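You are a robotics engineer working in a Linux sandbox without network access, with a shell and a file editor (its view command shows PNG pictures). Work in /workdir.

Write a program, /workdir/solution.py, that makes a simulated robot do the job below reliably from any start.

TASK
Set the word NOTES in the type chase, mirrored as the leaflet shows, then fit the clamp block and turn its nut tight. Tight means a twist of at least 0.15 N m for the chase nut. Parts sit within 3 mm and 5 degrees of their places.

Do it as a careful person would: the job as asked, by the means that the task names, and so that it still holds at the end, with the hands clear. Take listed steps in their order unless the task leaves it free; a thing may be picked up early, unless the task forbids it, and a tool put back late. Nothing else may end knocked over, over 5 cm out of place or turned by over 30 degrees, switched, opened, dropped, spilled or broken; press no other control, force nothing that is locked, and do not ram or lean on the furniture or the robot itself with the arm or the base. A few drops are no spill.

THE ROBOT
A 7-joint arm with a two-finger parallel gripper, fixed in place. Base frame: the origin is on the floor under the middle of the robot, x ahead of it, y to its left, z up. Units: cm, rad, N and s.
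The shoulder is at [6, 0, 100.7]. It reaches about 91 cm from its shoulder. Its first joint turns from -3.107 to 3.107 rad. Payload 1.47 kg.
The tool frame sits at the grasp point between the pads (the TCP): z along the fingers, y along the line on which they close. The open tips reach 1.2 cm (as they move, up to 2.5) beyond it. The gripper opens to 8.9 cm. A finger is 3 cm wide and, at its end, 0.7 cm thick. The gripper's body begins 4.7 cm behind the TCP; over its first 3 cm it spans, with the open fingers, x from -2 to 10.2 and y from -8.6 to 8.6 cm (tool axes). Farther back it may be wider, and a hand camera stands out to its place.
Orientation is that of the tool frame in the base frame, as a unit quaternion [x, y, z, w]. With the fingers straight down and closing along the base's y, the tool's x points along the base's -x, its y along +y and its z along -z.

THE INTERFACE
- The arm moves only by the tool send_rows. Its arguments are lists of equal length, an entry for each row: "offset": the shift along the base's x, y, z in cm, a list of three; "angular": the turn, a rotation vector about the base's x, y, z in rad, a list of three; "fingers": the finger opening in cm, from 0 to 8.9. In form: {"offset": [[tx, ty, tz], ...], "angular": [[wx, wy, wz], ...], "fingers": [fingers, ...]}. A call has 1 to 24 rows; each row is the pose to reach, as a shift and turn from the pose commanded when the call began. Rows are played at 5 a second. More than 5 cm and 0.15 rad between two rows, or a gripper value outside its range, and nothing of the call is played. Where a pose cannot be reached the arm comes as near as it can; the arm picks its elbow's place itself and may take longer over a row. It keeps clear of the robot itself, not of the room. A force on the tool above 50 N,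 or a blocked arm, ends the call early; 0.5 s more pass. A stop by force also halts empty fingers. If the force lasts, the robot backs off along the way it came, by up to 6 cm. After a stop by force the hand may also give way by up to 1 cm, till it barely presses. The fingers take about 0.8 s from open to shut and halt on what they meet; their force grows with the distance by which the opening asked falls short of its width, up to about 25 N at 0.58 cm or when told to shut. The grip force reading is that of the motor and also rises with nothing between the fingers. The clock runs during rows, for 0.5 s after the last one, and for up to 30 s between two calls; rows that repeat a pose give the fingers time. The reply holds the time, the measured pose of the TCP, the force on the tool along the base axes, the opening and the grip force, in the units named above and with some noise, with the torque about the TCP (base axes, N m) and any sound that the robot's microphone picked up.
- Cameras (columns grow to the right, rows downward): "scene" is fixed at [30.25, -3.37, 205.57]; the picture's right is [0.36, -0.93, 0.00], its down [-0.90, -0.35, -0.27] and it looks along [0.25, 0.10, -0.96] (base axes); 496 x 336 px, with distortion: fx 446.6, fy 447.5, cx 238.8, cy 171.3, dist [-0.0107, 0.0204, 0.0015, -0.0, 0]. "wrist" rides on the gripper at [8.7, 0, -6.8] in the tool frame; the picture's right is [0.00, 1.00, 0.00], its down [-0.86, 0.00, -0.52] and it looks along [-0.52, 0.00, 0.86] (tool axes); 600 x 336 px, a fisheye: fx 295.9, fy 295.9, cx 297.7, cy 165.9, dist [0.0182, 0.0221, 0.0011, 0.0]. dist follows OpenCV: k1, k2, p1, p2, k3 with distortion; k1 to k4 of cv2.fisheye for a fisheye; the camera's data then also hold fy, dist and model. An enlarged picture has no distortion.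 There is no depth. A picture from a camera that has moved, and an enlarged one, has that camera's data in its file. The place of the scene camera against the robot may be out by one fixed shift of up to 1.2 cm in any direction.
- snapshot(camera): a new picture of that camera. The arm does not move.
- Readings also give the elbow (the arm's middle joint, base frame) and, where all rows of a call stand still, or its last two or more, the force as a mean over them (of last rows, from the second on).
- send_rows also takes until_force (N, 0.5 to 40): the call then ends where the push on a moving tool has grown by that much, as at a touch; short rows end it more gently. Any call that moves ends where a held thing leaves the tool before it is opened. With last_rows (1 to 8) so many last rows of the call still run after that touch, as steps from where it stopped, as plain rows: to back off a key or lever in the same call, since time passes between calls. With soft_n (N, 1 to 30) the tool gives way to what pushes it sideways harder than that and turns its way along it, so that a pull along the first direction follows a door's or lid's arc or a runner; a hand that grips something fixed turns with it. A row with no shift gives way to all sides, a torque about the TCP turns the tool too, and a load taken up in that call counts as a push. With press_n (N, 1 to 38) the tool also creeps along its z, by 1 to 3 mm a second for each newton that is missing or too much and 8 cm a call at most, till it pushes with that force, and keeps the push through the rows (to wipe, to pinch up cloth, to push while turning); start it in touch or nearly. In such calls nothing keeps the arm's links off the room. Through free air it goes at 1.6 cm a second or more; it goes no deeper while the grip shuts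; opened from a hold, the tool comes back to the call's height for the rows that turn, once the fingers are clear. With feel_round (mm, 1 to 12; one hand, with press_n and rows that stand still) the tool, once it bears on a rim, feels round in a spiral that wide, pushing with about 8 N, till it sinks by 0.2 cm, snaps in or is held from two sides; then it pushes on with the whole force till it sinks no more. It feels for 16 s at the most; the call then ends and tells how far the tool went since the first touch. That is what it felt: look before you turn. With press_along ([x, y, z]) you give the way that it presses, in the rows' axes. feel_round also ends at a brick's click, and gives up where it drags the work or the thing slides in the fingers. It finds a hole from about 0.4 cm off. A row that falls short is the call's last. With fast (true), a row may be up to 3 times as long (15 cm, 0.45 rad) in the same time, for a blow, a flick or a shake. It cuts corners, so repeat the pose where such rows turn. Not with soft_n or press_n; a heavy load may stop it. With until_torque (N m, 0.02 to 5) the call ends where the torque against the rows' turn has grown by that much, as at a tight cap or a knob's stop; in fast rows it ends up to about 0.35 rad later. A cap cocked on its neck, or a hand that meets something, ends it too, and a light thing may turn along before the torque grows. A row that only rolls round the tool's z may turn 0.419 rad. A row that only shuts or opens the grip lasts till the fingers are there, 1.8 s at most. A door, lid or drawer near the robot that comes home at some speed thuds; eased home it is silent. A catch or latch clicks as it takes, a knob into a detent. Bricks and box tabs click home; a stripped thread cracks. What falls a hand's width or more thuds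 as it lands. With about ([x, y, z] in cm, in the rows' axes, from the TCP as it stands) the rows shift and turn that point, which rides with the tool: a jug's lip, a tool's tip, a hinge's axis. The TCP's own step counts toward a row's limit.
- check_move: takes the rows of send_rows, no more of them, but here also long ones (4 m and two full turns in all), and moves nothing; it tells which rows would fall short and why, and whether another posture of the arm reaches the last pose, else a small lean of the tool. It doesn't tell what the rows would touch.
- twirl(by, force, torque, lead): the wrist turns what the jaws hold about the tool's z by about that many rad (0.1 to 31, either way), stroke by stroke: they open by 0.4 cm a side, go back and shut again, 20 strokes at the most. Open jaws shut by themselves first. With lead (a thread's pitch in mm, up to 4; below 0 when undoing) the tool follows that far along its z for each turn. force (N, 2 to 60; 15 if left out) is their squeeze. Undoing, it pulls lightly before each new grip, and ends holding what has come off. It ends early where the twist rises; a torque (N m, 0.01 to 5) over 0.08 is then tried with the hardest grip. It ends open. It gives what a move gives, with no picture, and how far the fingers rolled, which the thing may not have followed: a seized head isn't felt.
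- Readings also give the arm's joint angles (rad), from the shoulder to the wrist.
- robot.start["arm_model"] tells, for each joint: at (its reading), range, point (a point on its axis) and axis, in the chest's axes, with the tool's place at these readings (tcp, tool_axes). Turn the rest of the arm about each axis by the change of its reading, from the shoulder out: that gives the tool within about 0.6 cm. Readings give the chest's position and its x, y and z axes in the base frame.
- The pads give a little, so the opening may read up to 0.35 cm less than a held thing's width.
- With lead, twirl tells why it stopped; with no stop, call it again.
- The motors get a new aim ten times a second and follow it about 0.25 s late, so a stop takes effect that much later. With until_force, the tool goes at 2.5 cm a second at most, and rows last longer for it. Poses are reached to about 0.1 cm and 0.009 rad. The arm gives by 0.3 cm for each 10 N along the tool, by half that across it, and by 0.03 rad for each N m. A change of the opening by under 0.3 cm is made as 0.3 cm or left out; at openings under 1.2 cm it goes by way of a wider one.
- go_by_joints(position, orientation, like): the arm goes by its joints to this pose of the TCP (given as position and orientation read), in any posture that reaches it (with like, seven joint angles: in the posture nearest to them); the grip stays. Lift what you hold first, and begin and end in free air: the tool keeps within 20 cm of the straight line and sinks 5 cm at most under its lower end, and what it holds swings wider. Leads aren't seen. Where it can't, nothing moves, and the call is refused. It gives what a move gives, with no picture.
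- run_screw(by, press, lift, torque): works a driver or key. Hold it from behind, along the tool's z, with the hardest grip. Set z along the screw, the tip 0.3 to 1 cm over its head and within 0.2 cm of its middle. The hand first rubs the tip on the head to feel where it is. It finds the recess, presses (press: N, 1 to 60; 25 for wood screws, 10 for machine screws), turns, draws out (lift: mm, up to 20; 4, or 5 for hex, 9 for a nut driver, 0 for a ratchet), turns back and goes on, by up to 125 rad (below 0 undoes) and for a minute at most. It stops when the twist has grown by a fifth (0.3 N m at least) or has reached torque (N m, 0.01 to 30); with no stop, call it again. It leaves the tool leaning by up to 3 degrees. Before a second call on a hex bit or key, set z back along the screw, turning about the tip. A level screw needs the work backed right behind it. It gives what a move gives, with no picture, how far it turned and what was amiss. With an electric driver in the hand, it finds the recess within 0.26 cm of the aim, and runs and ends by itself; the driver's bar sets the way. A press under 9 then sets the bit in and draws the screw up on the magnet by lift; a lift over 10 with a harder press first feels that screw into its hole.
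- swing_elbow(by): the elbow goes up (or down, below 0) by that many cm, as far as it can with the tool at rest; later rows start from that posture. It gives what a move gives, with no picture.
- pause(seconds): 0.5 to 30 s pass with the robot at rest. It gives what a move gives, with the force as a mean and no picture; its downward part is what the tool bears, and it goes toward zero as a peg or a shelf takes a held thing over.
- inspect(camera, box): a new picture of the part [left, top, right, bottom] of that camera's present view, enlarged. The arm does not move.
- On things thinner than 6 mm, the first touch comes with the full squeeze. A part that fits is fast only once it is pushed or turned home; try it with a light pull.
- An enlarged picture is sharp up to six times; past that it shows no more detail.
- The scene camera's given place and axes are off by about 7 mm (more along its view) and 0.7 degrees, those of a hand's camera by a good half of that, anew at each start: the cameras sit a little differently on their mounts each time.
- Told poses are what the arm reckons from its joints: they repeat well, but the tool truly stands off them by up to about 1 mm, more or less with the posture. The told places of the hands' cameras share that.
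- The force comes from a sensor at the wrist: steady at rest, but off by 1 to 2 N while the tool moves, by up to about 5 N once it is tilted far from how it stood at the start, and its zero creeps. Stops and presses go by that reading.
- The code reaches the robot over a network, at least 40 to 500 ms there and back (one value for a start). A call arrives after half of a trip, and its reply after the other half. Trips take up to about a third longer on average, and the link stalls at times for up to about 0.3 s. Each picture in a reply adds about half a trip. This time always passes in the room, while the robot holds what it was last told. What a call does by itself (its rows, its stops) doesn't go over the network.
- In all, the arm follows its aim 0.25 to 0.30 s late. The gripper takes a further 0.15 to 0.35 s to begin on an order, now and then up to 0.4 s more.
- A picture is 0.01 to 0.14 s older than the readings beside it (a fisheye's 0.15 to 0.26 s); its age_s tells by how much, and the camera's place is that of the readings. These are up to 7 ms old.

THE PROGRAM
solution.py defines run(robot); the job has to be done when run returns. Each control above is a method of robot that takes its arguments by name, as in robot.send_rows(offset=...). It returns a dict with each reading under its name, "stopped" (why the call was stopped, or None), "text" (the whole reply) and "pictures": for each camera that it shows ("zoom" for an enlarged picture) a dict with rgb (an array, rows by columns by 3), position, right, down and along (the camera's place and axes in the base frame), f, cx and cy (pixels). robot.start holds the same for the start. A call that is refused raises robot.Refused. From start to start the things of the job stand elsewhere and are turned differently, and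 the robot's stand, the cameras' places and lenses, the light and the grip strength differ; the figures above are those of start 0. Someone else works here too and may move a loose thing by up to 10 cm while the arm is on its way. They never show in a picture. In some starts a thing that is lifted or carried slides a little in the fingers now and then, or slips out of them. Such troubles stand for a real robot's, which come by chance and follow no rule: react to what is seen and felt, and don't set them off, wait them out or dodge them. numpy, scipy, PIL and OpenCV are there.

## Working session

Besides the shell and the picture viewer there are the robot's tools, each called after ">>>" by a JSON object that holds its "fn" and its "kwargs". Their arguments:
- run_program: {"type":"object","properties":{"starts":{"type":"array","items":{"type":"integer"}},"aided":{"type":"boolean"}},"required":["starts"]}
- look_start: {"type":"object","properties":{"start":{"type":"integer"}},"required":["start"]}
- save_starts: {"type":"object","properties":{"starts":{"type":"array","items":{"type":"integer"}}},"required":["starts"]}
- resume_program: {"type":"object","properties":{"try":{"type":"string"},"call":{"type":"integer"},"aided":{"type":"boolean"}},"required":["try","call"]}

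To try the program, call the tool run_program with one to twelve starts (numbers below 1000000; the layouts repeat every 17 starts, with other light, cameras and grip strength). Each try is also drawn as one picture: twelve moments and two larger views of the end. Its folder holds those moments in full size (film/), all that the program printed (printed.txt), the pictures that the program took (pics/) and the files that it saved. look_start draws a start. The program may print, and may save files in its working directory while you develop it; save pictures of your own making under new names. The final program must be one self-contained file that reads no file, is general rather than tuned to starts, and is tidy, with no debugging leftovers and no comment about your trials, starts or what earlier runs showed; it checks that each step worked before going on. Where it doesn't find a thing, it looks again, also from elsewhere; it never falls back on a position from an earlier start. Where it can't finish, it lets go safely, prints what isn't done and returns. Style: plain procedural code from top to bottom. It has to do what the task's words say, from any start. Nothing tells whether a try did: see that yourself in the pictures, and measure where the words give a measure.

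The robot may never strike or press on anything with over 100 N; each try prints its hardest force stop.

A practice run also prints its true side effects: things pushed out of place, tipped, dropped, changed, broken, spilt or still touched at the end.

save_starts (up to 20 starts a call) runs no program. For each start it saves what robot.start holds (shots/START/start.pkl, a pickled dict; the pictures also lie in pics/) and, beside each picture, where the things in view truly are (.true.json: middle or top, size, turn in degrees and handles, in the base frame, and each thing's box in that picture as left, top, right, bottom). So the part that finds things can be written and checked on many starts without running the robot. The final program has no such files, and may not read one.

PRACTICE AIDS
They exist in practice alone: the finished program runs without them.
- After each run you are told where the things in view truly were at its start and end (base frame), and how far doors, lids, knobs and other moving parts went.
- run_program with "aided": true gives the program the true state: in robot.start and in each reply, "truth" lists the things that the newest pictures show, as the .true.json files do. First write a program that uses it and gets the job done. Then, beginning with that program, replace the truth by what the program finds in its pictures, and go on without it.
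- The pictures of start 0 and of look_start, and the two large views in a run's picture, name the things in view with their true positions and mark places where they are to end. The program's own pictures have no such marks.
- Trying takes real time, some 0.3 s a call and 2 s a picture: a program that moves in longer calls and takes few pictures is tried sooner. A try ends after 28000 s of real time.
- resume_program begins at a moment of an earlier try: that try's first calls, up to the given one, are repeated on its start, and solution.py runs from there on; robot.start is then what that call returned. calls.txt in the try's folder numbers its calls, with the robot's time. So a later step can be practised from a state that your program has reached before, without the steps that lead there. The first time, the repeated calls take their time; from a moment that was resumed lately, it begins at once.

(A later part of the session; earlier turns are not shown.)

```bash
cd /workdir; cat src/a_head.py src/b_models.py src/c_fit.py
```

```text
"""Sets NOTES in the type chase, fits the clamp block and tightens its nut.

Units are cm, rad and N. A pose is a 4 x 4 matrix. Every part is found in the pictures of the
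hand camera by laying the edges of a small model of it over them.

The chase's frame lies on the table under its middle, x running from the closed end to the stud.
Types and block have their x along the chase's when they sit in it, and their origin underneath.
"""
from dataclasses import dataclass
from types import SimpleNamespace

import cv2
import numpy as np
from numpy.linalg import inv, norm
from scipy.ndimage import binary_erosion, gaussian_filter, gaussian_filter1d, maximum_filter, uniform_filter
from scipy.spatial.transform import Rotation

WORD = "NOTES"

TYPE_WIDTH = dict(N=1.68, O=1.81, T=1.55, E=1.36, S=1.22, M=2.17, H=1.97)
TYPE_DEPTH, TYPE_HEIGHT, GLYPH_TOP = 1.87, 2.2, 2.3
CHANNEL_END, CHANNEL_FLOOR, CHANNEL_TOP = -7.5, 2.2, 3.4
PLATE_TOP, STUD_X, STUD_TOP = 0.8, 4.95, 2.73
BLOCK_FACE, BLOCK_HEAD, BLOCK_WIDTH, BLOCK_HEIGHT = -3.1, 1.6, 1.89, 2.8
TONGUE_TOP, HOLE_X = 0.6, 1.5
NUT_RADIUS, NUT_HEIGHT, NUT_PITCH = 1.245, 1.4, 0.1
TRAY_FLOOR = 0.5
TIP = 2.5  # from the TCP to the finger tips at small openings
WRIST_BEHIND, WRIST_ASIDE, ARM_REACH = 24.67, 7.6, 64.0
LEAFLET_WIDTH, LEAFLET_HEIGHT, LEAFLET_LEAN = 42, 26.5, 0.35
CELL = 0.25  # of the maps of the table
LOOKOUTS = [(0, 50), (0.45, 50), (-0.45, 50), (-0.6, 36), (0, 36), (0.6, 36), (0.9, 46), (0.25, 58),
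            (-0.25, 58), (-0.9, 46)]  # bearing from the middle of the work, and distance from the shoulder
CARRY_HEIGHT = 5.6  # over the table; the types in the chase stand 4.7 high
TIGHT, TWIST_WANTED = 0.15, 0.22  # N m


class Stuck(Exception):
    """The job cannot go on."""


# ---------------------------------------------------------------- geometry

def frame(place=(0, 0, 0), turn=(0, 0, 0)):
    pose = np.eye(4)
    pose[:3, :3] = Rotation.from_rotvec(turn).as_matrix()
    pose[:3, 3] = place
    return pose


def flat(place, yaw):
    return frame(place, (0, 0, yaw))


def apply(pose, points):
    return np.asarray(points, float) @ pose[:3, :3].T + pose[:3, 3]


def turn_of(pose):
    return Rotation.from_matrix(pose[:3, :3]).as_rotvec()


def wrap(angle):
    return (angle + np.pi) % (2 * np.pi) - np.pi


def yaw_of(pose):
    """The heading of a part or of the hand, read from its y axis."""
    return np.arctan2(-pose[0, 1], pose[1, 1])


def hand_at(place, yaw, tilt=0.0):
    """The hand pointing down; a tilt above zero makes its camera look down more steeply."""
    return flat(place, yaw) @ frame(turn=(0, np.pi + tilt, 0))


def shifted(pose, shift):
    return frame(shift) @ pose


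def leaned(pose, pivot, turn):
    return frame(pivot, turn) @ frame(-np.asarray(pivot)) @ pose


def gap(a, b):
    """The distance and the angle between two poses."""
    return norm(a[:3, 3] - b[:3, 3]), norm(turn_of(inv(a) @ b))


def lean_of(pose):
    """How far a pose's z axis is from the vertical, up or down."""
    return np.arccos(min(abs(pose[2, 2]), 1))


def lattice(box, spacing):
    lines = [np.linspace(low, high, int((high - low) / spacing) + 2) for low, high in zip(box[0::2], box[1::2])]
    return np.stack(np.meshgrid(*lines), -1).reshape(-1, 3)


def corners(box):
    return np.array([(x, y, z) for x in box[0:2] for y in box[2:4] for z in box[4:6]], float)


MOUNT = frame((8.655, 0, -6.648), (0, -0.5434, 0)) @ flat((0, 0, 0), np.pi / 2)
NUDGES = [frame(step[:3], step[3:]) for step in 1e-3 * np.eye(6)]


# ---------------------------------------------------------------- models of the parts

@dataclass(eq=False)
class Part:
    name: str
    boxes: list  # its solid, each box as x, y and z from and to
    points: np.ndarray  # on its edges
    tangent: np.ndarray
    facing: np.ndarray
    bright: np.ndarray
    radius: float


def edge(start, end, facing, facing_too=None, bright=(0, 0, 0), spacing=0.1):
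    """Points along an edge, each with its tangent, the two faces that show it and its bright side."""
    start, end = np.array(start, float), np.array(end, float)
    count = max(1, round(norm(end - start) / spacing))
    points = start + (np.arange(count)[:, None] + 0.5) / count * (end - start)
    rest = np.r_[(end - start) / norm(end - start), facing,
                 facing if facing_too is None else facing_too, bright]
    return np.hstack([points, np.tile(rest, (count, 1))])


def box_edges(box, bevel, spacing=0.1):
    middle = corners(box).mean(0)
    half = corners(box).max(0) - middle
    sides = [sign * axis for axis in np.eye(3) for sign in (-1, 1)]
    edges = []
    for face in sides:
        for side in sides:
            if face @ side == 0:
                at = middle + face * half + side * (half - bevel)
                along = np.cross(face, side) * (half - bevel)
                edges.append(edge(at - along, at + along, face, face + side, spacing=spacing))
    return edges


def loop_edges(loop, z, bright=0, facing=(0, 0, 1), spacing=0.1):
    """The edges of a closed level outline; bright is 1 if its left side is the brighter one."""
    return [edge((*a, z), (*b, z), facing, None, bright * np.array([a[1] - b[1], b[0] - a[0], 0]), spacing)
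            for a, b in zip(loop, np.roll(loop, -1, axis=0))]


def arc(middle, radii, start=0, end=360, count=37):
    angles = np.radians(np.linspace(start, end, count))
    return np.array(middle) + np.stack([np.cos(angles), np.sin(angles)], 1) * radii


def circle(x, radius, count=24):
    return arc((x, 0), radius / np.cos(np.pi / count), count=count + 1)[:-1]


def model(name, boxes, edges):
    rows = np.vstack(edges)
    return Part(name, boxes, rows[:, 0:3], rows[:, 3:6], rows[:, 6:12].reshape(-1, 2, 3), rows[:, 12:15],
                norm(rows[:, 0:2], axis=1).max())


def glyph_strokes(letter):
    """The middle lines of a letter as its type shows it, that is mirrored."""
    bow = arc((0, 0.319), (0.378, 0.319), 150, -72)
    return dict(
        N=[[(-0.6, -0.75), (-0.6, 0.75)], [(0.6, -0.75), (0.6, 0.75)], [(-0.54, -0.64), (0.54, 0.64)]],
        O=[arc((0, 0), (0.675, 0.6375), 0, 380, 77)],
        T=[[(-0.635, 0.6375), (0.635, 0.6375)], [(0, -0.75), (0, 0.75)]],
        E=[[(0.44, -0.75), (0.44, 0.75)], [(-0.55, 0.6375), (0.5, 0.6375)], [(-0.37, 0), (0.5, 0)],
           [(-0.55, -0.6375), (0.5, -0.6375)]],
        S=[np.vstack([bow, -bow[::-1]])],
        M=[[(-0.85, -0.75), (-0.85, 0.75)], [(0.85, -0.75), (0.85, 0.75)],
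           [(-0.77, 0.64), (0.04, -0.36)], [(0.77, 0.64), (-0.04, -0.36)]],
        H=[[(-0.75, -0.75), (-0.75, 0.75)], [(0.75, -0.75), (0.75, 0.75)], [(-0.75, 0), (0.75, 0)]],
    )[letter]


def glyph_mask(letter):
    """The glyph at 400 px a cm, columns along x and rows along y."""
    mask = np.zeros((1204, 1204), np.uint8)
    for stroke in map(np.array, glyph_strokes(letter)):
        along = np.gradient(stroke, axis=0)
        across = along[:, ::-1] * (1, -1) / norm(along, axis=1)[:, None] * 0.1115
        for k in range(len(stroke) - 1):
            piece = np.vstack([(stroke + across)[k:k + 2], (stroke - across)[k:k + 2][::-1]])
            cv2.fillConvexPoly(mask, np.round(piece * 400 + 601.5).astype(np.int32), 255)
    return mask


def type_model(letter):
    half = TYPE_WIDTH[letter] / 2
    body = (-half, half, -TYPE_DEPTH / 2, TYPE_DEPTH / 2, 0, TYPE_HEIGHT)
    mask = glyph_mask(letter)
    edges = box_edges(body, 0.02, 0.14)
    for contour in cv2.findContours(mask, cv2.RETR_LIST, cv2.CHAIN_APPROX_NONE)[0]:
        loop = (cv2.approxPolyDP(contour, 1.5, True)[:, 0] - 601.5) / 400
        edges += loop_edges(loop, GLYPH_TOP, -1, spacing=0.07)
    return model("type " + letter, [body], edges)


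def chase_model():
    boxes = [(-8.5, 8.5, -3, 3, 0, PLATE_TOP), (-8.5, 0.1, -2, 2, PLATE_TOP, CHANNEL_FLOOR),
             (-8.5, 0.1, 1, 2, CHANNEL_FLOOR, CHANNEL_TOP), (-8.5, 0.1, -2, -1, CHANNEL_FLOOR, CHANNEL_TOP),
             (-8.5, CHANNEL_END, -1, 1, CHANNEL_FLOOR, CHANNEL_TOP),
             (2.2, 3.6, 1.04, 1.66, PLATE_TOP, 1.38), (2.2, 3.6, -1.66, -1.04, PLATE_TOP, 1.38)]
    edges = [e for box in boxes for e in box_edges(box, 0.07, 0.2) if e[:, 2].max() > box[4] + 0.1]
    edges += loop_edges(circle(STUD_X, 0.19, 12), STUD_TOP)
    return model("chase", boxes + [(STUD_X - 0.3, STUD_X + 0.3, -0.3, 0.3, 0, STUD_TOP)], edges)


def block_model():
    half = BLOCK_WIDTH / 2
    head = (BLOCK_FACE, BLOCK_FACE + BLOCK_HEAD, -half, half, 0, BLOCK_HEIGHT)
    tongue = (BLOCK_FACE + 0.1, -BLOCK_FACE, -half, half, 0, TONGUE_TOP)
    edges = box_edges(head, 0.04) + [e[e[:, 0] > head[1]] for e in box_edges(tongue, 0.02)]
    edges += loop_edges(circle(HOLE_X, 0.37), TONGUE_TOP)
    return model("clamp block", [head, tongue], edges)


def nut_model():
    rim = circle(0, NUT_RADIUS, 48)
    edges = loop_edges(rim, NUT_HEIGHT) + loop_edges(circle(0, 0.325), NUT_HEIGHT, -1)
    edges += [edge((*a, 0.3), (*b, 0.3), (*(a + b), 0)) for a, b in zip(rim, np.roll(rim, -1, axis=0))]
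    return model("nut", [(-0.9, 0.9, -0.9, 0.9, 0, NUT_HEIGHT), (-1.2, 1.2, -0.4, 0.4, 0.3, NUT_HEIGHT),
                         (-0.4, 0.4, -1.2, 1.2, 0.3, NUT_HEIGHT)], edges)


def tip_of(opening):
    """How far the finger tips stand beyond the TCP; they swing on an arc."""
    return np.interp(opening, (1.9, 3.3, 4.5, 6.0, 7.5, 8.9), (TIP + 0.04, 2.49, 2.375, 2.135, 1.76, 1.25))


def finger_model(opening):
    """The edges of both fingers that the hand camera sees, with the origin between their tips."""
    edges = []
    for side in (-1, 1):
        pad, back, rib = (side * (opening / 2 + d) for d in (0.006, 0.705, 1.4))
        edges += [edge(a, b, (1, -side, -1), None, bright, 0.05) for a, b, bright in (
            ((1.6, back, -0.22), (1.6, back, -1.2), (0, side, 0)),
            ((1.6, back - side * 0.4, -0.12), (1.6, back - side * 0.08, -0.12), (0, 0, 1)),
            ((-1, pad, 0), (1, pad, 0), (0, -side, 0)),
            ((-1.466, pad, -3.1), (-1.466, pad, -0.7), (0, -side, 0)),
            ((0.8, rib, -1.2), (0.8, rib, -2.2), (0, side, 0)),
            ((0.8, rib - side * 0.35, -1.024), (0.8, rib - side * 0.08, -1.024), (0, 0, 1)))]
    return model("fingers", [], edges)


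def finger_boxes(opening, margin=0.0):
    """The solid of the fingers in the tool frame: pads, ribs and links."""
    tip = tip_of(opening)
    shapes = ((-1.5, 1.6, 0.7, -7, 0), (-0.8, 0.8, 1.4, -4, -1), (-1.6, 1.75, 3.6, -8, -3.5))
    return [(low - margin, high + margin, *sorted(side * (opening / 2 + np.array([-margin, thick + margin]))),
             tip + back, tip + front + margin)
            for side in (-1, 1) for low, high, thick, back, front in shapes]


def hand_points(opening):
    """Points all over the hand, in the tool frame, closer together on the fingers."""
    span = opening / 2 + 4.4
    body = [(-2, 2, -span, span, -9, -4.7), (2, 10.2, -4.8, 4.8, -9, -4.7), (-4, 4.5, -5, 5, -26, -9)]
    return np.vstack([lattice(box, 0.6 if box[5] > 0 else 1.8) for box in finger_boxes(opening)]
                     + [lattice(box, 3.5) for box in body])


def seats():
    """Where each part sits in the chase, in the order in which they go in."""
    places, filled = {}, CHANNEL_END
    for letter in reversed(WORD):
        places[TYPES[letter]] = frame((filled + TYPE_WIDTH[letter] / 2, 0, CHANNEL_FLOOR + 0.15))
        filled += TYPE_WIDTH[letter] + 0.02
    places[BLOCK] = frame((STUD_X - HOLE_X, 0, PLATE_TOP + 0.2))
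    places[NUT] = frame((STUD_X, 0, STUD_TOP - 0.4))
    return places


TYPES = {letter: type_model(letter) for letter in TYPE_WIDTH}
CHASE, BLOCK, NUT = chase_model(), block_model(), nut_model()
TWO_WAY_TYPES = [TYPES[letter] for letter in "NOSH"]
SEATS = seats()

# ---------------------------------------------------------------- laying a model over a picture

def project(picture, points):
    """The pixels of points given in the base frame."""
    x, y, z = np.moveaxis(apply(inv(picture.eye), points), -1, 0)
    if picture.fisheye is None:
        scale = 1 / np.maximum(z, 1e-3)
    else:
        radius = np.hypot(x, y) + 1e-9
        angle = np.arctan2(radius, z)
        scale = angle * np.polyval([*picture.fisheye[::-1], 1], np.minimum(angle, 1.5) ** 2) / radius
    return np.stack([x, y], -1) * (picture.f * scale)[..., None] + picture.centre


def hidden(points, eye, boxes):
    """Which points one of the boxes hides from the eye."""
    covered = np.zeros(len(points), bool)
    rays = eye - points + 1e-9
    for box in boxes:
        near = (np.array(box[0::2]) + 0.06 - points) / rays
        far = (np.array(box[1::2]) - 0.06 - points) / rays
        covered |= np.minimum(near, far).max(1).clip(0) < np.maximum(near, far).min(1).clip(max=1)
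    return covered


def in_sight(picture, points, others=()):
    """Which points lie in the picture, behind neither the hand nor another part."""
    pixels = project(picture, points)
    seen = ((pixels > 4) & (pixels < np.array(picture.tone.shape[1::-1]) - 5)).all(1)
    for boxes, pose in picture.shades + [(part.boxes, pose) for part, pose in others]:
        back = inv(pose)
        seen &= ~hidden(apply(back, points), apply(back, picture.eye[:3, 3]), boxes)
    return seen


def visible_edges(part, pose, picture, others):
    """The model points in view, their pixels, and the unit normals of their edges in the picture."""
    eye = apply(inv(pose), picture.eye[:3, 3])
    faced = (np.einsum("nkj,nj->nk", part.facing, eye - part.points) > 0).any(1)
    index = np.flatnonzero(faced & ~hidden(part.points, eye, part.boxes))
    index = index[in_sight(picture, apply(pose, part.points[index]), others)]
    pixels, ahead, aside = (project(picture, apply(pose, part.points[index] + 0.01 * shift))
                            for shift in (0, part.tangent[index], part.bright[index]))
    normals = (ahead - pixels)[:, ::-1] * (1, -1)
    normals /= norm(normals, axis=1)[:, None] + 1e-12
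    normals *= np.where(((aside - pixels) * normals).sum(1) < 0, -1, 1)[:, None]
    return index, pixels, normals


def px_per_cm(picture, pose):
    return picture.f / norm(picture.eye[:3, 3] - pose[:3, 3])


def edge_offsets(picture, pixels, normals, one_way, reach):
    """For each point, how many px along its normal the best edge within reach lies (nan: none)."""
    steps = np.arange(-np.ceil(reach) - 3, np.ceil(reach) + 3.1, 0.5)
    sideways = normals[:, None, None, ::-1] * (1, -1) * np.arange(-2, 3)[:, None]
    grid = (pixels[:, None, None] + steps[:, None, None] * normals[:, None, None] + sideways).astype(np.float32)
    grid = grid.reshape(len(pixels), -1, 2)
    profile = cv2.remap(picture.tone, grid, None, cv2.INTER_CUBIC, borderMode=cv2.BORDER_REPLICATE)
    slope = 2 * gaussian_filter1d(profile.reshape(len(pixels), len(steps), 5, 3).mean(2), 1.4, axis=1, order=1)
    strength = norm(slope, axis=2) * ((slope.sum(2) > 0) | ~one_way[:, None])
    before, at, after = strength[:, :-2], strength[:, 1:-1], strength[:, 2:]
    peak = (at > before) & (at >= after) & (at > picture.faint) & (abs(steps[1:-1]) <= reach)
    merit = peak * np.sqrt(at) * np.exp(-2 * (steps[1:-1] / reach) ** 2)
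    best = np.arange(len(pixels)), merit.argmax(1)
    fine = 0.25 * (before[best] - after[best]) / np.minimum(before[best] - 2 * at[best] + after[best], -1e-6)
    return np.where(merit[best] > 0, steps[1:-1][best[1]] + fine, np.nan)


def edge_errors(part, pose, picture, reach, others):
    """How far each edge point in view lies off the picture's edges, and how a shift or turn changes that."""
    scale = px_per_cm(picture, pose)
    index, pixels, normals = visible_edges(part, pose, picture, others)
    if len(index) == 0:
        return np.zeros((0, 9))
    reach = max(reach * scale, 1.5)
    offsets = edge_offsets(picture, pixels, normals, part.bright[index].any(1), reach)
    rates = [((project(picture, apply(pose @ nudge, part.points[index])) - pixels) * normals).sum(1) * 1e3
             for nudge in NUDGES]
    return np.column_stack([offsets, np.tile((reach, max(0.025 * scale, 1.0)), (len(index), 1)), *rates])


def fit(part, pose, pictures, slack, others=(), reaches=(0.12, 0.08, 0.05, 0.035, 0.035)):
    """Draws the pose onto the pictures' edges. Gives the share of edge points that are met, and the pose.

    slack is how far the pose may be off: three shifts and three turns along the part's own axes.
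    """
    start, twist, share = pose, np.zeros(6), 0.0
    firmness = 1 / np.maximum(slack, 1e-5) ** 2
    for reach in reaches:
        errors = np.vstack([edge_errors(part, pose, picture, reach, others) for picture in pictures])
        if len(errors) < 25:
            return 0.0, start
        found = errors[np.isfinite(errors[:, 0])]
        (offsets, reach_px, near_px), rates, step = found[:, :3].T, found[:, 3:], np.zeros(6)
        for _ in range(6):
            weights = 0.3 / (1 + ((offsets - rates @ step) / (0.3 * reach_px)) ** 2)
            step = np.linalg.solve(rates.T * weights @ rates + np.diag(firmness),
                                   rates.T * weights @ offsets - firmness * twist)
        twist += step
        pose = start @ frame(twist[:3], twist[3:])
        share = (abs(offsets - rates @ step) < near_px).sum() / len(errors)
    return share, pose


def slide(guesses, picture, span, step, others=(), axes=np.eye(3)[:2]):
    """Shifts each guess, a part with a pose, along two axes to where it meets most edges. Best first."""
    blur = max(0.6 * step * px_per_cm(picture, guesses[0][1]), 0.8)
    smooth = cv2.GaussianBlur(picture.tone, (0, 0), blur)
    gx, gy = (cv2.Sobel(smooth, cv2.CV_32F, k, 1 - k) * (blur / 8) for k in (1, 0))
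    tensor = np.dstack([(gx * gx).sum(2), 2 * (gx * gy).sum(2), (gy * gy).sum(2)])
    line = np.arange(-span, span + step / 2, step)
    shifts = np.stack(np.meshgrid(line, line), -1).reshape(-1, 2)
    ranked = []
    for part, pose in guesses:
        index, pixels, normals = visible_edges(part, pose, picture, others)
        if len(index) < 25:
            ranked.append((0.0, part, pose))
            continue
        some = slice(None, None, len(index) // 200 + 1)
        points, pixels, (nx, ny) = apply(pose, part.points[index[some]]), pixels[some], normals[some].T
        rates = np.stack([project(picture, points + axis / 10) - pixels for axis in axes]) * 10
        seen = cv2.remap(tensor, (pixels + np.tensordot(shifts, rates, 1)).astype(np.float32), None, cv2.INTER_LINEAR)
        nx, ny = nx.astype(np.float32), ny.astype(np.float32)
        across = seen[..., 0] * (3 * nx * nx - 2) + seen[..., 1] * (3 * nx * ny) + seen[..., 2] * (3 * ny * ny - 2)
        strength = np.sqrt(np.maximum(across, 0))
        merit = (strength / (strength + 6)).mean(1)
        ranked.append((merit.max(), part, shifted(pose, shifts[merit.argmax()] @ axes)))
    return [entry[1:] for entry in sorted(ranked, key=lambda entry: -entry[0])]


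def best_fit(guesses, pictures, span, step, others=(), count=5):
    """Of many guesses at what lies on a level surface, and how, the best: its share, part and pose."""
    fits = []
    for part, pose in slide(guesses, pictures[0], span, step, others)[:count]:
        turn = 0 if part is NUT and abs(pose[2, 2]) > 0.9 else 0.7 * step / part.radius
        near = [(part, leaned(shifted(pose, (0, 0, dz)), pose[:3, 3], (0, 0, dyaw)))
                for dz in (-0.25, 0, 0.25) for dyaw in {-turn, 0, turn}]
        pose = slide(near, pictures[0], 2 * step + 0.1, step / 2.5, others)[0][1]
        share, pose = fit(part, pose, pictures, (0.3, 0.3, 0.3, *(2 * turn * abs(pose[2, :3]))), others)
        fits.append((share, part, pose))
    return max(fits, key=lambda entry: entry[0])


def as_picture(data, correction=None):
    """A camera's reply made ready for use; correction is what the hand camera's place is off by."""
    told = frame(data["position"])
    told[:3, :3] = Rotation.from_matrix(np.stack([data["right"], data["down"], data["along"]], 1)).as_matrix()
    tone = 16 * np.sqrt(data["rgb"].astype(np.float32))
    grain = np.median(abs(np.diff(cv2.blur(tone, (2, 5)), axis=1)))
    return SimpleNamespace(
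        rgb=data["rgb"], tone=tone, faint=2.5 + 3 * grain, f=data["f"], centre=np.array([data["cx"], data["cy"]]),
        fisheye=data["dist"] if data.get("model") == "fisheye" else None, shades=[],
        told=told, eye=told if correction is None else told @ correction, hand=told @ inv(MOUNT))
```

```bash
cd /workdir; cat src/d_motion.py src/e_search.py
```

```text
# ---------------------------------------------------------------- moving

def note(job, reply):
    job.reply = reply
    job.hand = frame(reply["position"], Rotation.from_quat(reply["orientation"]).as_rotvec())
    job.width = reply["grip_width"]
    return reply


def bearing(job, place):
    return np.arctan2(*(place[:2] - job.shoulder[:2])[::-1])


def last_joint(job, hand):
    """About where the arm's last joint stands at this pose; it cannot pass half a turn."""
    return wrap(bearing(job, hand[:3, 3]) - yaw_of(hand) - np.pi)


def stretch(job, hand):
    """How far from the shoulder the wrist has to be for this pose of the hand."""
    away = apply(inv(hand), job.shoulder) + (0, 0, WRIST_BEHIND)
    return np.hypot(norm(away[:2]) - WRIST_ASIDE, away[2])


def within_reach(job, hand):
    """The pose, leaned outward about the finger tips as far as the arm needs to get there."""
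    pivot = apply(hand, (0, 0, TIP))
    heading = bearing(job, pivot)
    for lean in np.arange(0, 1.0, 0.01):
        pose = leaned(hand, pivot, lean * np.array([np.sin(heading), -np.cos(heading), 0]))
        if stretch(job, pose) < ARM_REACH:
            break
    return pose


def things(job, but=None):
    """Every part whose place is known, with its pose."""
    poses = dict(job.places)
    if CHASE in poses:
        poses.update({part: poses[CHASE] @ seat for part, seat in job.seated.items()})
    return [(part, pose) for part, pose in poses.items() if part is not but]


def leaflet_room(job, points):
    """How far the points stay from the leaflet and from the space behind it."""
    if job.leaflet is None:
        return np.inf
    depth, side, height = apply(inv(job.leaflet), points).T
    before = height * np.sin(LEAFLET_LEAN) - depth * np.cos(LEAFLET_LEAN)
    return np.max([before, abs(side) - job.leaflet_half, height - LEAFLET_HEIGHT], 0).min() - 1.0


def room(job, hand, opening, but=None):
    """How far the hand would be from the nearest thing, at this pose and opening."""
    points = apply(hand, hand_points(opening))
    low = points[points[:, 2] < job.table + 8]
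    least = min(leaflet_room(job, points), points[:, 2].min() - job.table)
    for part, pose in things(job, but) if len(low) else ():
        local, boxes = apply(inv(pose), low)[:, None], np.array(part.boxes)
        least = min(least, norm(np.maximum(boxes[:, 0::2] - local, local - boxes[:, 1::2]).clip(0), axis=2).min())
    return least


def possible(job, hand, opening, but=None, margin=0.1):
    """Whether the arm can take this pose with the hand and the wrist clear of everything."""
    wrist_height = apply(hand, (0, 0, -WRIST_BEHIND))[2] - job.table
    outward = hand[:2, 2] @ (hand[:2, 3] - job.shoulder[:2]) / norm(hand[:2, 3] - job.shoulder[:2])
    return (stretch(job, hand) < ARM_REACH + 0.3 and abs(last_joint(job, hand)) < 2.85
            and wrist_height - WRIST_ASIDE * outward > 9 and room(job, hand, opening, but) > margin)


def path(job, start, goal, step=3.0):
    """Poses on the straight way to the goal, the hand turning the way round that its last joint allows."""
    turn = wrap(yaw_of(goal) - yaw_of(start))
    if abs(turn) > 0.3:
        swing = wrap(bearing(job, goal[:3, 3]) - bearing(job, start[:3, 3]))
        turn = swing + last_joint(job, start) - last_joint(job, goal)
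    lean = turn_of(inv(start) @ flat((0, 0, 0), -turn) @ goal)
    shift = goal[:3, 3] - start[:3, 3]
    count = int(max(1, np.ceil(norm(shift) / step), np.ceil((abs(turn) + norm(lean)) / 0.14)))
    return [shifted(leaned(start, start[:3, 3], (0, 0, s * turn)) @ frame(turn=s * lean), s * shift)
            for s in np.arange(1, count + 1) / count]


def play(job, poses, **feel):
    """Sends the poses as rows. Tells whether the hand got to the last one."""
    for first in range(0, len(poses), 24):
        rows = poses[first:first + 24]
        reply = note(job, job.robot.send_rows(
            offset=[(row[:3, 3] - job.aim[:3, 3]).tolist() for row in rows],
            angular=[turn_of(row @ inv(job.aim)).tolist() for row in rows],
            fingers=[float(job.opening)] * len(rows), **feel))
        distance, angle = gap(rows[-1], job.hand)
        if reply["stopped"] or distance > 0.5 or angle > 0.04:
            job.aim = job.hand
            return False
        job.aim = rows[-1]
    return True


def move(job, goal, step=3.0, **feel):
    return play(job, path(job, job.aim, goal, step) + [goal] * 2, **feel)


def rise(job, height):
    return move(job, within_reach(job, shifted(job.aim, (0, 0, height))), 1.0)


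def set_fingers(job, opening):
    job.opening = opening
    play(job, [job.aim] * 3)


def travel(job, goal, load=np.zeros((0, 3))):
    """Goes to the goal over everything on the table and round the leaflet; load is points of what is held."""
    points = np.vstack([hand_points(max(job.opening, job.width)), load])

    def raised(hand, drawn_in=0.0):
        heading = bearing(job, hand[:3, 3])
        lift = max(0, job.table + CARRY_HEIGHT - apply(hand, points)[:, 2].min())
        return within_reach(job, shifted(hand, (-drawn_in * np.cos(heading), -drawn_in * np.sin(heading), lift)))

    for drawn_in in (0, 8, 16, 24):
        stops = [job.aim, raised(job.aim), raised(job.aim, drawn_in), raised(goal, drawn_in), raised(goal)]
        way = [pose for a, b in zip(stops, stops[1:]) if sum(gap(a, b)) > 0.02 for pose in path(job, a, b)]
        if all(leaflet_room(job, apply(pose, points)) > -0.3 for pose in way):
            break
    if not play(job, way + stops[-1:] * 2):
        return False
    return gap(job.aim, goal)[0] < 0.01 or move(job, goal, 0.8, until_force=6)


# ---------------------------------------------------------------- looking

def aim_camera(point, yaw, distance, tilt=0.0):
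    """The pose of the hand at which its camera looks at the point from this distance."""
    hand = hand_at((0, 0, 0), yaw, tilt)
    return shifted(hand, point - apply(hand @ MOUNT, (0, 0, distance)))


def take_picture(job, points=None):
    """A picture of the hand camera, enlarged on the points if any are given."""
    if points is None:
        data = job.robot.snapshot(camera="wrist")["pictures"]["wrist"]
    else:
        job.lens.eye = job.hand @ MOUNT @ job.correction
        pixels, size = project(job.lens, points), np.array(job.lens.tone.shape[1::-1])
        low = np.floor(pixels.min(0)).clip(0, size - 30)
        high = np.ceil(pixels.max(0)).clip(low + 30, size)
        data = job.robot.inspect(camera="wrist", box=[int(v) for v in (*low, *high)])["pictures"]["zoom"]
    picture = as_picture(data, job.correction)
    picture.shades = [(finger_boxes(job.width, 0.15) + [(-3, 4.2, -7, 7, -12, -4.7)], picture.hand)]
    return picture


def around(part, pose, margin):
    """The corners of a box round a part."""
    return apply(pose, corners(np.stack([part.points.min(0) - margin, part.points.max(0) + margin], 1).ravel()))


def calibrate(job):
    """Finds how the hand camera sits on its mount from where it sees the fingers."""
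    set_fingers(job, 4.5)
    fingers = finger_model(job.width)
    picture = take_picture(job, apply(job.hand, corners((-1.8, 1.8, -3.5, 3.5, -1, 2.7))))
    picture.shades = []
    nominal = picture.hand @ frame((0, 0, tip_of(job.width)))
    guesses = [(fingers, nominal @ frame((0, 0, z))) for z in (-0.6, -0.3, 0, 0.3, 0.6)]
    seen = slide(guesses, picture, 0.9, 0.06, axes=nominal[:3, :2].T)[0][1]
    share, seen = fit(fingers, seen, [picture], (1, 1, 1, 0.02, 0, 0.02), (), (0.15, 0.1, 0.07, 0.05, 0.035, 0.035))
    if share > job.calibration_share:
        job.correction, job.calibration_share = inv(picture.told) @ nominal @ inv(seen) @ picture.eye, share

# ---------------------------------------------------------------- finding things

def top_view(picture, middle, span, cell):
    """The picture laid out on a level square: its points, their log colours, and which are seen."""
    line = np.arange(-span, span, cell)
    ground = middle + np.dstack([*np.meshgrid(line, line), np.zeros((len(line),) * 2)])
    colour = cv2.remap(picture.rgb, project(picture, ground).astype(np.float32), None, cv2.INTER_LINEAR)
    seen = in_sight(picture, ground.reshape(-1, 3)).reshape(ground.shape[:2])
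    return ground, np.log(colour.astype(np.float32) + 4), seen


def table_height(pictures):
    """The height at which two pictures taken from different places show the same pattern."""
    def likeness(height):
        middle = np.array([*pictures[0].eye[:2, 3], height])
        _, colours, seen = zip(*(top_view(picture, middle, 30, 0.5) for picture in pictures))
        both = cv2.erode(np.uint8(seen[0] & seen[1]), np.ones((9, 9))) > 0
        a, b = (np.tanh(30 * (gaussian_filter(c[..., 1], 1) - gaussian_filter(c[..., 1], 3)))[both] for c in colours)
        return (a * b).sum() / (both.sum() + 500)
    rough = max(pictures[0].eye[2, 3] - np.arange(25, 65, 0.7), key=likeness)
    return max(rough + np.arange(-0.6, 0.7, 0.15), key=likeness)


def table_map(job, picture):
    """A top view sorted by warmth of colour: brass is warmer than the wood, steel and paper are colder."""
    ground, colour, seen = top_view(picture, np.array([*job.middle, job.table + 0.3]), 70, CELL)
    seen &= norm(ground[..., :2] - picture.eye[:2, 3], axis=2) < 1.3 * (picture.eye[2, 3] - job.table)
    seen = binary_erosion(seen, iterations=4)
    warmth = cv2.blur(colour[..., 0] - colour[..., 2], (3, 3))
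    level = np.percentile(warmth[seen], 80)
    wood = seen & (abs(warmth - level) < 0.3)
    local = cv2.medianBlur(np.uint8(np.clip(np.where(wood, warmth, level) * 150, 0, 255)), 31) / 150
    cold = seen & (warmth < local - 0.4)
    light = colour[..., 1] > np.median(colour[..., 1][wood]) - 0.2
    return SimpleNamespace(ground=ground, seen=seen, wood=wood, excess=(warmth - local) * seen, cold=cold,
                           paper=cold & light, among_wood=uniform_filter(wood * 1.0, round(11 / CELL)) > 0.3)


def patches(mask, smallest, largest):
    """The connected patches of a map's mask whose area in square cm lies in this range, largest first."""
    _, labels, stats, _ = cv2.connectedComponentsWithStats(cv2.morphologyEx(np.uint8(mask), cv2.MORPH_OPEN, np.ones((3, 3))))
    areas = stats[:, cv2.CC_STAT_AREA] * CELL ** 2
    return [labels == k for k in np.argsort(-areas) if k > 0 and smallest < areas[k] < largest]


def note_leaflet(job, view):
    """Keeps the pose of the leaflet's lower front edge, from the largest white patch seen so far."""
    job.paper = job.paper | view.paper
    job.wood = job.wood | binary_erosion(view.wood, iterations=2)
    best = 0
    for patch in patches(job.paper & ~job.wood, 40, np.inf):
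        outline = cv2.convexHull(np.float32(view.ground[patch][:, :2]))
        outline = cv2.approxPolyDP(outline, 0.6, True)[:, 0]
        for a, b in zip(outline, np.roll(outline, -1, axis=0)):
            middle, length = (a + b) / 2, norm(b - a)
            inward = np.array([a[1] - b[1], b[0] - a[0]]) / (length + 1e-9)
            away = middle - job.shoulder[:2]
            merit = length * (inward @ away / norm(away)) ** 3
            before = tuple(np.round((middle - 2 * inward - view.ground[0, 0, :2]) / CELL).astype(int)[::-1] % len(patch))
            if length > 20 and merit > best and job.wood[before]:
                best = merit
                job.leaflet = flat((*middle, job.table), np.arctan2(inward[1], inward[0]))
                job.leaflet_half = max(length / 2, LEAFLET_WIDTH - length / 2)


def brass_spots(view):
    """The places of small things that are warmer in colour than the wood, strongest first."""
    strength = gaussian_filter(uniform_filter(view.excess.clip(0, 0.7), round(2.2 / CELL)), 0.4 / CELL)
    peaks = (strength == maximum_filter(strength, round(3.2 / CELL))) & (strength > 0.1) & view.among_wood
    return list(view.ground[peaks][np.argsort(-strength[peaks])])


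def steel_spots(view, mask, smallest, largest):
    """The places of the patches of this size that lie on the table and wholly in view."""
    rim = ~binary_erosion(view.seen)
    return [view.ground[patch].mean(0) for patch in patches(mask, smallest, largest)
            if view.among_wood[patch].mean() > 0.5 and not rim[patch].any()]


def turned(part, pose, count):
    return [(part, leaned(pose, pose[:3, 3], (0, 0, yaw))) for yaw in np.arange(count) * 2 * np.pi / count]


def recognise(job, place, parts):
    """Enlarges the view of a place and notes which of these parts stands there, if any."""
    reach = max(part.radius for part in parts)
    picture = take_picture(job, place + corners((-reach - 3, reach + 3, -reach - 3, reach + 3, 0, 2)))
    pose = frame((*place[:2], job.table + (0.25 if len(parts) > 1 else 0)))
    guesses = [guess for part in parts for guess in turned(part, pose, 1 if part is NUT else 40 if reach < 2 else 90)]
    span, step = (2.4, 0.2) if CHASE in parts else (1.6, 0.13) if BLOCK in parts else (1.1, 0.12)
    share, part, pose = best_fit(guesses, [picture], span, step)
    if share > (0.66 if part in TYPES.values() else 0.5) and (part not in job.places or share > job.shares[part]):
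        job.places[part], job.shares[part] = pose, share


def lookout(job, azimuth, radius):
    """A pose of the hand high over the table, with its camera looking down."""
    heading = bearing(job, job.middle) + azimuth
    hand = hand_at((0, 0, 0), heading + np.pi, 0.66)
    camera = job.shoulder + (radius * np.cos(heading), radius * np.sin(heading), 15)
    return shifted(hand, camera - (hand @ MOUNT)[:3, 3])


def search(job, wanted, least=1):
    """Looks from one lookout after another until the wanted parts are found."""
    for count, (azimuth, radius) in enumerate(LOOKOUTS):
        if count >= least and all(part in job.places for part in wanted):
            return
        travel(job, lookout(job, azimuth, radius), load_of(job))
        picture = take_picture(job)
        view = table_map(job, picture)
        note_leaflet(job, view)
        for place in steel_spots(view, view.cold, 50, 260):
            if CHASE not in job.places:
                recognise(job, place, [CHASE])
        chase = [(part, pose) for part, pose in things(job) if part is CHASE]
        bare = binary_erosion(in_sight(picture, view.ground.reshape(-1, 3), chase).reshape(view.seen.shape), iterations=3)
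        for place in steel_spots(view, view.cold & bare, 4, 40):
            if BLOCK not in job.places and BLOCK not in job.seated and BLOCK is not job.held:
                recognise(job, place, [BLOCK])
        for place in brass_spots(view):
            known = [norm(place[:2] - pose[:2, 3]) < 2 for part, pose in things(job) if part not in (CHASE, BLOCK)]
            if not any(known) and norm(place[:2] - picture.eye[:2, 3]) < 38:
                recognise(job, place, [part for part in (*TYPES.values(), NUT) if part not in job.seated])
    missing = [part.name for part in wanted if part not in job.places]
    if missing:
        raise Stuck("cannot find the " + ", ".join(missing))


def measure_chase(job):
    """Fixes the chase's pose from two close views; if it is not where it was, it is searched for."""
    for _ in range(4):
        search(job, [CHASE], 0)
        chase = job.places[CHASE]
        views = [within_reach(job, aim_camera(apply(chase, (0, 0, 2)), yaw_of(chase) + turn, 20))
                 for turn in (0.8, -0.8, 2.4, -2.4, 0, np.pi)]
        pictures = []
        for view in [view for view in views if possible(job, view, job.width)][:2]:
            travel(job, view, load_of(job))
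            pictures.append(take_picture(job, around(CHASE, chase, 1.0)))
        others = things(job, CHASE) + ([(job.held, job.hand @ job.in_hand)] if job.held else [])
        guesses = [(CHASE, chase @ flat((0, 0, z), yaw)) for z in (-0.5, 0, 0.5) for yaw in (-0.02, 0, 0.02)]
        share, _, chase = best_fit(guesses, pictures, 0.8, 0.08, others, 2)
        if share > 0.5:
            job.places[CHASE], job.table = chase, chase[2, 3]
            return
        del job.places[CHASE]
    raise Stuck("cannot make out the chase")


def look_around(job):
    """Takes the hand over the table, finds the table's height and then everything on it."""
    rise(job, job.shoulder[2] + 12 - job.aim[2, 3])
    goal = lookout(job, 0, 50)
    note(job, job.robot.go_by_joints(position=goal[:3, 3].tolist(), like=[bearing(job, job.middle), 0, 0, 1.7, 0, 1.2, 0],
                                     orientation=Rotation.from_matrix(goal[:3, :3]).as_quat().tolist()))
    job.aim = goal
    calibrate(job)
    set_fingers(job, 8.9)
    pictures = [take_picture(job)]
    move(job, lookout(job, 0, 36))
    job.table = table_height(pictures + [take_picture(job)]) - 0.4
    search(job, [CHASE, *SEATS], 3)
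    job.letters_up = job.places[TYPES["T"]][:3, 1] + job.places[TYPES["E"]][:3, 1]
    measure_chase(job)
```

```bash
cd /workdir; cat src/f_work.py dev/trace.py; cat dev/u.py
```

```text
# ---------------------------------------------------------------- taking a part

def load_of(job):
    return apply(job.in_hand, job.held.points[::10]) if job.held else np.zeros((0, 3))


def still_holding(job):
    """Whether the part is still between the fingers."""
    if job.held and job.width < 0.9:
        print("the", job.held.name, "has slipped out of the fingers")
        job.held = None
    return job.held is not None


def seating_grips(job, part, pose):
    """The grips, as poses of the hand in the part's frame, with which the part can go into the chase."""
    if part is NUT:
        yaws = yaw_of(job.places[CHASE]) - yaw_of(pose) + np.array(sorted(np.arange(-3, 3.1, 0.25), key=abs))
        return [hand_at((0, 0, 0.6 + TIP), yaw) for yaw in yaws]
    face, height = part.boxes[0][0], 1.4 if part is BLOCK else TYPE_HEIGHT - 0.9
    return [hand_at((face + 1.75, 0, height + TIP), yaw) for yaw in (0, np.pi)]


def plan_grip(job, part, pose):
    opening = 3.6 if part is NUT else 3.0
    for most in (0.02, 0.14, 0.8):
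        for grip in seating_grips(job, part, pose):
            hand = within_reach(job, pose @ grip)
            if lean_of(hand) < most and possible(job, hand, opening, part):
                return inv(pose) @ hand, opening
    raise Stuck("no room to take the " + part.name)


def look_closely(job, part):
    """Checks that the part is where it was seen, and fixes its pose."""
    pose = job.places.pop(part)
    picture = take_picture(job, around(part, pose, 1.4))
    if part in TYPES.values():
        guesses = [guess for rival in TYPES.values() if rival not in job.seated for guess in turned(rival, pose, 4)]
    else:
        guesses = [(part, pose @ flat((0, 0, 0), yaw)) for yaw in ([0] if part is NUT else (-0.04, 0, 0.04))]
    share, found, seen = best_fit(guesses, [picture], 0.8, 0.07, things(job))
    if found is part and share > (0.7 if part in TYPES.values() else 0.55):
        level = min((job.table, job.table + TRAY_FLOOR), key=lambda z: abs(z - seen[2, 3]))
        if abs(level - seen[2, 3]) < 0.25:
            ray = picture.eye[:3, 3] - apply(seen, part.points).mean(0)
            seen = shifted(seen, ray * (level - seen[2, 3]) / ray[2])
        if part in TWO_WAY_TYPES and seen[:3, 1] @ job.letters_up < 0:
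            seen = seen @ flat((0, 0, 0), np.pi)
        job.places[part] = seen
    return part in job.places


def look_in_hand(job, picture=None):
    """Sees how the part lies between the fingers. Tells whether that could be made out."""
    part = job.held
    if picture is None:
        picture = take_picture(job, around(part, job.hand @ job.in_hand, 1.4))
    hand, expected = picture.hand, picture.hand @ job.in_hand
    spin = 0 if part is NUT else 1
    share, pose = fit(part, expected, [picture], (0.1, 0.1, 0.002, 0.05, 0.001, 0.05 * spin))
    pads = apply(hand, (0, 0, TIP - 0.4))
    guesses = [(part, leaned(expected, pads, turn * hand[:3, 1])) for turn in np.arange(-0.5, 0.51, 0.05)]
    for _, guess in slide(guesses, picture, 1.0, 0.06, axes=hand[:3, :3].T[::2])[:2]:
        slid_share, slid = fit(part, guess, [picture], (0.2, 0.2, 0.2, 0.06, 0.06, 0.06 * spin))
        if slid_share > share + 0.1 or (slid_share > share and gap(slid, expected)[0] > 0.25):
            share, pose = slid_share, slid
    if share > 0.55:
        job.in_hand = inv(hand) @ pose
    return share > 0.55


def pick_up(job, part):
    """Finds the part and lifts it. Tells whether it is in the hand."""
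    search(job, [part], 0)
    grip, job.opening = plan_grip(job, part, job.places[part])
    job.opening += 1
    travel(job, within_reach(job, shifted(job.places[part] @ grip, (0, 0, 2.6))))
    if not look_closely(job, part):
        print("the", part.name, "is not where it was seen")
        return False
    pose = job.places[part]
    planned, (grip, job.opening) = grip, plan_grip(job, part, pose)
    if gap(planned, grip)[1] > 0.3:
        return False
    move(job, within_reach(job, shifted(pose @ grip, (0, 0, 2.0))))
    arrived = move(job, pose @ grip, 0.5, until_force=4)
    del job.places[part]
    if arrived:
        set_fingers(job, 0)
        job.held, job.in_hand = part, inv(job.hand) @ pose
    rise(job, 2.5)
    return still_holding(job)


def let_go(job):
    set_fingers(job, job.width + 1.0)
    job.held = None


def put_aside(job):
    """Stands the part on the table, near the robot, to take it anew."""
    part = job.held
    here = job.hand @ job.in_hand
    heading = bearing(job, here[:3, 3])
    for drawn_in in np.arange(0, 40, 2.0):
        pose = flat((*(here[:2, 3] - drawn_in * np.array([np.cos(heading), np.sin(heading)])), job.table), yaw_of(here))
        hand = pose @ inv(job.in_hand)
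        free = all(norm(pose[:2, 3] - other[:2, 3]) > thing.radius + part.radius + 3 for thing, other in things(job))
        if free and norm(pose[:2, 3] - job.shoulder[:2]) < 64 and possible(job, hand, job.width + 1):
            break
    travel(job, shifted(hand, (0, 0, 1.2)), load_of(job))
    if still_holding(job):
        move(job, shifted(hand, (0, 0, -0.5)), 0.25, until_force=3)
        job.places[part] = job.hand @ job.in_hand
        let_go(job)
        rise(job, 2.5)


# ---------------------------------------------------------------- putting it into the chase

def seat_pose(job, x=0.0, y=0.0, height=None):
    """The pose of the hand that holds the part at its seat, or off it."""
    seat = SEATS[job.held]
    seat = shifted(seat, (x, y, 0 if height is None else height - seat[2, 3]))
    hand = job.places[CHASE] @ seat @ inv(job.in_hand)
    if job.held is NUT:
        hand = leaned(hand, apply(job.places[CHASE], seat[:3, 3]), (0, 0, yaw_of(job.places[CHASE]) - yaw_of(hand)))
    return hand


def can_seat(job):
    hand = seat_pose(job)
    return lean_of(hand) < 0.16 and possible(job, hand, job.width, margin=0.03)


def height_in_chase(job):
    return (inv(job.places[CHASE]) @ job.hand @ job.in_hand)[2, 3]


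def hover_over_seat(job, lead):
    """Brings the part over its seat and sees it and the chase in one picture. Tells whether all is fit to go on."""
    for _ in range(3):
        travel(job, seat_pose(job, lead, 0, CARRY_HEIGHT), load_of(job))
        if not still_holding(job):
            return False
        chase = job.places[CHASE]
        picture = take_picture(job, apply(chase @ SEATS[job.held], corners((-4.5, 4, -3.2, 3.2, -1, 5.5))))
        if not look_in_hand(job, picture):
            return False
        others = things(job, CHASE) + [(job.held, picture.hand @ job.in_hand)]
        share, seen = fit(CHASE, chase, [picture], (0.02, 0.1, 0.003, 0, 0, 0.005), others)
        if share > 0.4 and gap(seen, chase)[0] < 0.2:
            job.places[CHASE] = seen
            return can_seat(job)
        measure_chase(job)
    return False


def insert(job):
    """Lowers the part onto its seat, feeling for the way in. Tells whether it got there."""
    part = job.held
    is_type = part in TYPES.values()
    lead = 0.0 if part is NUT else 0.3
    if not hover_over_seat(job, lead):
        return False
    mouth = (CHANNEL_TOP if is_type else STUD_TOP) + 0.3
    move(job, seat_pose(job, lead, 0, CARRY_HEIGHT - 0.4))
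    if move(job, seat_pose(job, lead, 0, mouth), 0.4, until_force=4):
        aside = [(lead, y) for y in (0, 0.1, -0.1, 0.2, -0.2)] if is_type else \
            [(0, 0), *arc((0, 0), 0.13, 0, 270, 4), *arc((0, 0), 0.22, 45, 315, 4)]
        for x, y in aside:
            move(job, seat_pose(job, x, y, mouth), 0.3, until_force=4)
            move(job, shifted(seat_pose(job, x, y), (0, 0, -0.4)), 0.2, until_force=4)
            if not still_holding(job):
                return False
            if height_in_chase(job) < SEATS[part][2, 3] + 0.22:
                return True
            rise(job, mouth - height_in_chase(job))
    rise(job, CARRY_HEIGHT - height_in_chase(job))
    measure_chase(job)
    return False


def check_seated(job, part):
    """Looks whether the part sits at its place; if it stands elsewhere nearby, notes that pose."""
    seat = job.places[CHASE] @ SEATS[part]
    picture = take_picture(job, around(part, seat, 2))
    share, _, pose = best_fit([(part, seat)], [picture], 0.6, 0.06, things(job, part))
    distance, angle = gap(flat((*pose[:2, 3], seat[2, 3]), yaw_of(pose)), seat)
    if share > 0.55 and distance < 0.3 and angle < 0.06:
        job.seated[part] = SEATS[part]
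    elif share > 0.55:
        job.places[part] = pose
    return part in job.seated


def set_part(job, part):
    """Gets one part to its seat; the nut is left in the fingers, started on the stud."""
    for _ in range(10):
        if not still_holding(job) and not pick_up(job, part):
            continue
        if not (look_in_hand(job) and can_seat(job)):
            put_aside(job)
        elif insert(job):
            if part is NUT:
                return
            if part is not BLOCK:
                rise(job, 0.06)
                move(job, shifted(job.aim, -0.55 * job.places[CHASE][:3, 0]), 0.06, until_force=2.5)
            let_go(job)
            rise(job, 3.0)
            if check_seated(job, part):
                return
    raise Stuck("the " + part.name + " would not go in")


# ---------------------------------------------------------------- the nut

def turn_nut_tight(job):
    """Runs the nut down in strokes, then turns on in small steps until the twist is there. Gives the twist."""
    top = hand_at(job.hand[:3, 3], yaw_of(job.hand))
    angle, turns, side = 0.0, 0.0, np.pi / 4

    def at(roll, more=0.0):
        return top @ frame((0, 0, NUT_PITCH * (turns + more / (2 * np.pi))), (0, 0, roll))

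    def free_roll(sign):
        rolls = sign * np.arange(0, 1.6, 0.04)
        blocked = [not possible(job, shifted(at(roll), (0, 0, -0.6)), 3.0, NUT, 0.05) for roll in rolls[1:]]
        return rolls[(blocked + [True]).index(True)]

    def grip_anew():
        back = angle - (angle - first) // side * side
        set_fingers(job, 3.0)
        play(job, [at(roll) for roll in np.linspace(angle, back, 7)[1:]] + [at(back)] * 2)
        at_rest = job.reply["moment"][2]
        set_fingers(job, 0)
        return back, at_rest

    first, last = free_roll(-1), free_roll(1)
    print(first, last)
    while turns < 11:
        angle, _ = grip_anew()
        rolls = np.linspace(angle, last, int((last - angle) / 0.2) + 2)[1:]
        seated = not play(job, [at(roll, roll - angle) for roll in rolls], until_torque=0.1)
        reached = wrap(yaw_of(top) - yaw_of(job.aim))
        angle, turns = reached, turns + (reached - angle) / (2 * np.pi)
        if seated:
            break
    angle, at_rest = grip_anew()
    twist = 0.0
    for roll in np.arange(angle + 0.03, last, 0.03):
        play(job, [at(roll)] * 3)
        print(round(job.reply["moment"][2] - at_rest, 2), job.width, end="; ")
        twist = max(twist, job.reply["moment"][2] - at_rest)
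        if twist >= TWIST_WANTED:
            break
    print(turns)
    let_go(job)
    return twist


def begin(robot):
    job = SimpleNamespace(robot=robot, opening=8.9, held=None, in_hand=None, places={}, shares={}, seated={},
                          lens=as_picture(robot.start["pictures"]["wrist"]), correction=np.eye(4), calibration_share=0,
                          shoulder=np.add(robot.start["chest position"], robot.start["arm_model"]["point"][1]),
                          leaflet=None, paper=False, wood=False)
    note(job, robot.start)
    job.aim = job.hand
    scene = robot.start["pictures"]["scene"]
    job.table = job.shoulder[2] - 25
    job.middle = np.add(scene["position"], np.multiply(scene["along"], (job.table - scene["position"][2]) / scene["along"][2]))[:2]
    return job


def run(robot):
    job = begin(robot)
    try:
        look_around(job)
        for part in SEATS:
            set_part(job, part)
        print("twist", turn_nut_tight(job))
        rise(job, 10)
    except Stuck as trouble:
        print("not done:", trouble)


# ---- dev tracing
import pickle, time as _time, functools
np.set_printoptions(precision=2, suppress=True, linewidth=200)
_T = []; _J = [None]; _P = []
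def _log(*a): _T.append('%6.1f ' % (_J[0].reply['t'] if _J[0] else 0) + ' '.join(str(x) for x in a))
def _ps(p): return '%s %s' % (p[:3, 3], np.degrees(turn_of(p)).round(1))
def _wrap(name, after):
    f = globals()[name]
    def g(*a, **k):
        r = f(*a, **k); after(r, *a, **k); return r
    globals()[name] = g
def _set(r, *a): _J[0] = r
_wrap('begin', _set)
def _pic(r, *a, **k): r.n = len(_P); _P.append({k: v for k, v in vars(r).items() if k != 'tone'})
_wrap('take_picture', _pic)
_wrap('best_fit', lambda r, g, pics, *a, **k: _log('  best_fit p%d %s %.2f' % (pics[0].n, r[1].name, r[0]), _ps(r[2])))
def _play(r, job, poses, **k):
    if not r and not (k and 'asked' in str(job.reply['stopped'])): _log('  PLAY short', job.reply['stopped'], np.round(gap(poses[-1], job.hand), 2), job.reply['wrist_force'], job.reply['joint angles'])
    extra = job.reply['text'].split('chest axes')[-1].split('\n')[1:]
    if any('asked' not in e for e in extra): _log('  TEXT', extra)
_wrap('play', _play)
_wrap('calibrate', lambda r, job: _log('cal %.2f' % job.calibration_share, _ps(job.correction)))
_wrap('pick_up', lambda r, job, part: _log('pick', part.name, r, job.width))
_wrap('insert', lambda r, job: _log('insert', r, job.held and (inv(job.places[CHASE] @ SEATS[job.held]) @ job.hand @ job.in_hand)[:3, 3]))
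_wrap('put_aside', lambda r, job, *a: _log('ASIDE'))
_wrap('check_seated', lambda r, job, part: _log('seated', part.name, r))
_wrap('can_seat', lambda r, job: r or _log('CANNOT SEAT', lean_of(seat_pose(job)), room(job, seat_pose(job), job.width)))
_wrap('rise', lambda r, job, h: 0.1 < h < 2 and _log('  RETRY rise %.2f' % h))
_fit = fit; _last = []
def fit(part, pose, pictures, slack, *a, **k):
    r = _fit(part, pose, pictures, slack, *a, **k); _last.append(r[0])
    if part is CHASE and slack[0] < .1: _log('  chase p%d %.2f' % (pictures[0].n, r[0]), _ps(inv(pose) @ r[1]))
    return r
_lih = look_in_hand
def look_in_hand(job, *a):
    h = job.in_hand; del _last[:]; r = _lih(job, *a); d = inv(h) @ job.in_hand
    _log('  %s p%d' % ('SLID' if gap(h, job.in_hand)[0] > .2 or not r else 'hand', len(_P) - 1), np.round(_last, 2), _ps(d), job.width); return r
_run = run
def run(robot):
    t0 = _time.time()
    try: _run(robot)
    finally:
        open('trace.txt', 'w').write('\n'.join(_T) + '\nreal %.0f s\n' % (_time.time() - t0)); pickle.dump(_P, open('pics.pkl', 'wb'))
import pickle,time,glob,sys
exec(''.join(open(f).read() for f in sorted(glob.glob('/workdir/src/*.py'))))
np.set_printoptions(precision=3,suppress=True,linewidth=200)
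def draw(pic,items,others=(),gamma=1,k=1):
    im=cv2.resize((255*(pic.rgb[:,:,::-1]/255.)**gamma).astype('u1'),None,fx=k,fy=k,interpolation=cv2.INTER_CUBIC)
    for part,pose in items:
        for q in visible_edges(part,pose,pic,others)[1]: cv2.circle(im,tuple(np.round(((q+.5)*k-.5)*8).astype(int)),5,(0,0,255),-1,shift=3)
    return im
def fat(d):
    p=SimpleNamespace(**d); p.tone=16*np.sqrt(p.rgb.astype(np.float32)); return p
def load(s):
    D=pickle.load(open(glob.glob(f'/workdir/runs/01[34]_start{s}/e9.pkl')[0],'rb'))
    D['wide']=[fat(d) for d in D['wide']]; D['chase']=[fat(d) for d in D['chase']]; D['zoom']=[(n,fat(d)) for n,d in D['zoom']]
    return D
def tpose(t,z): return flat((*t['centre'][:2],z),np.radians(t['yaw']))
LEAF={0:(93.2,.1,-91),1:(91.9,-4.7,-89),2:(76.8,-.7,-89),3:(95.6,5.7,-91),4:(87.5,-22.7,-92),5:(83.2,-.9,-76),6:(86,-3.3,-89),7:(86,-3.7,-91),8:(96.5,-3.7,-93),9:(91.2,-6.9,-94),10:(85.2,-4,-88),11:(64.8,61.5,-48),12:(81.4,8.9,-74),13:(82.5,-2.8,-92),14:(80.2,1.6,-88),15:(87.8,-5.9,-91),16:(84.7,-.4,-91)}
```

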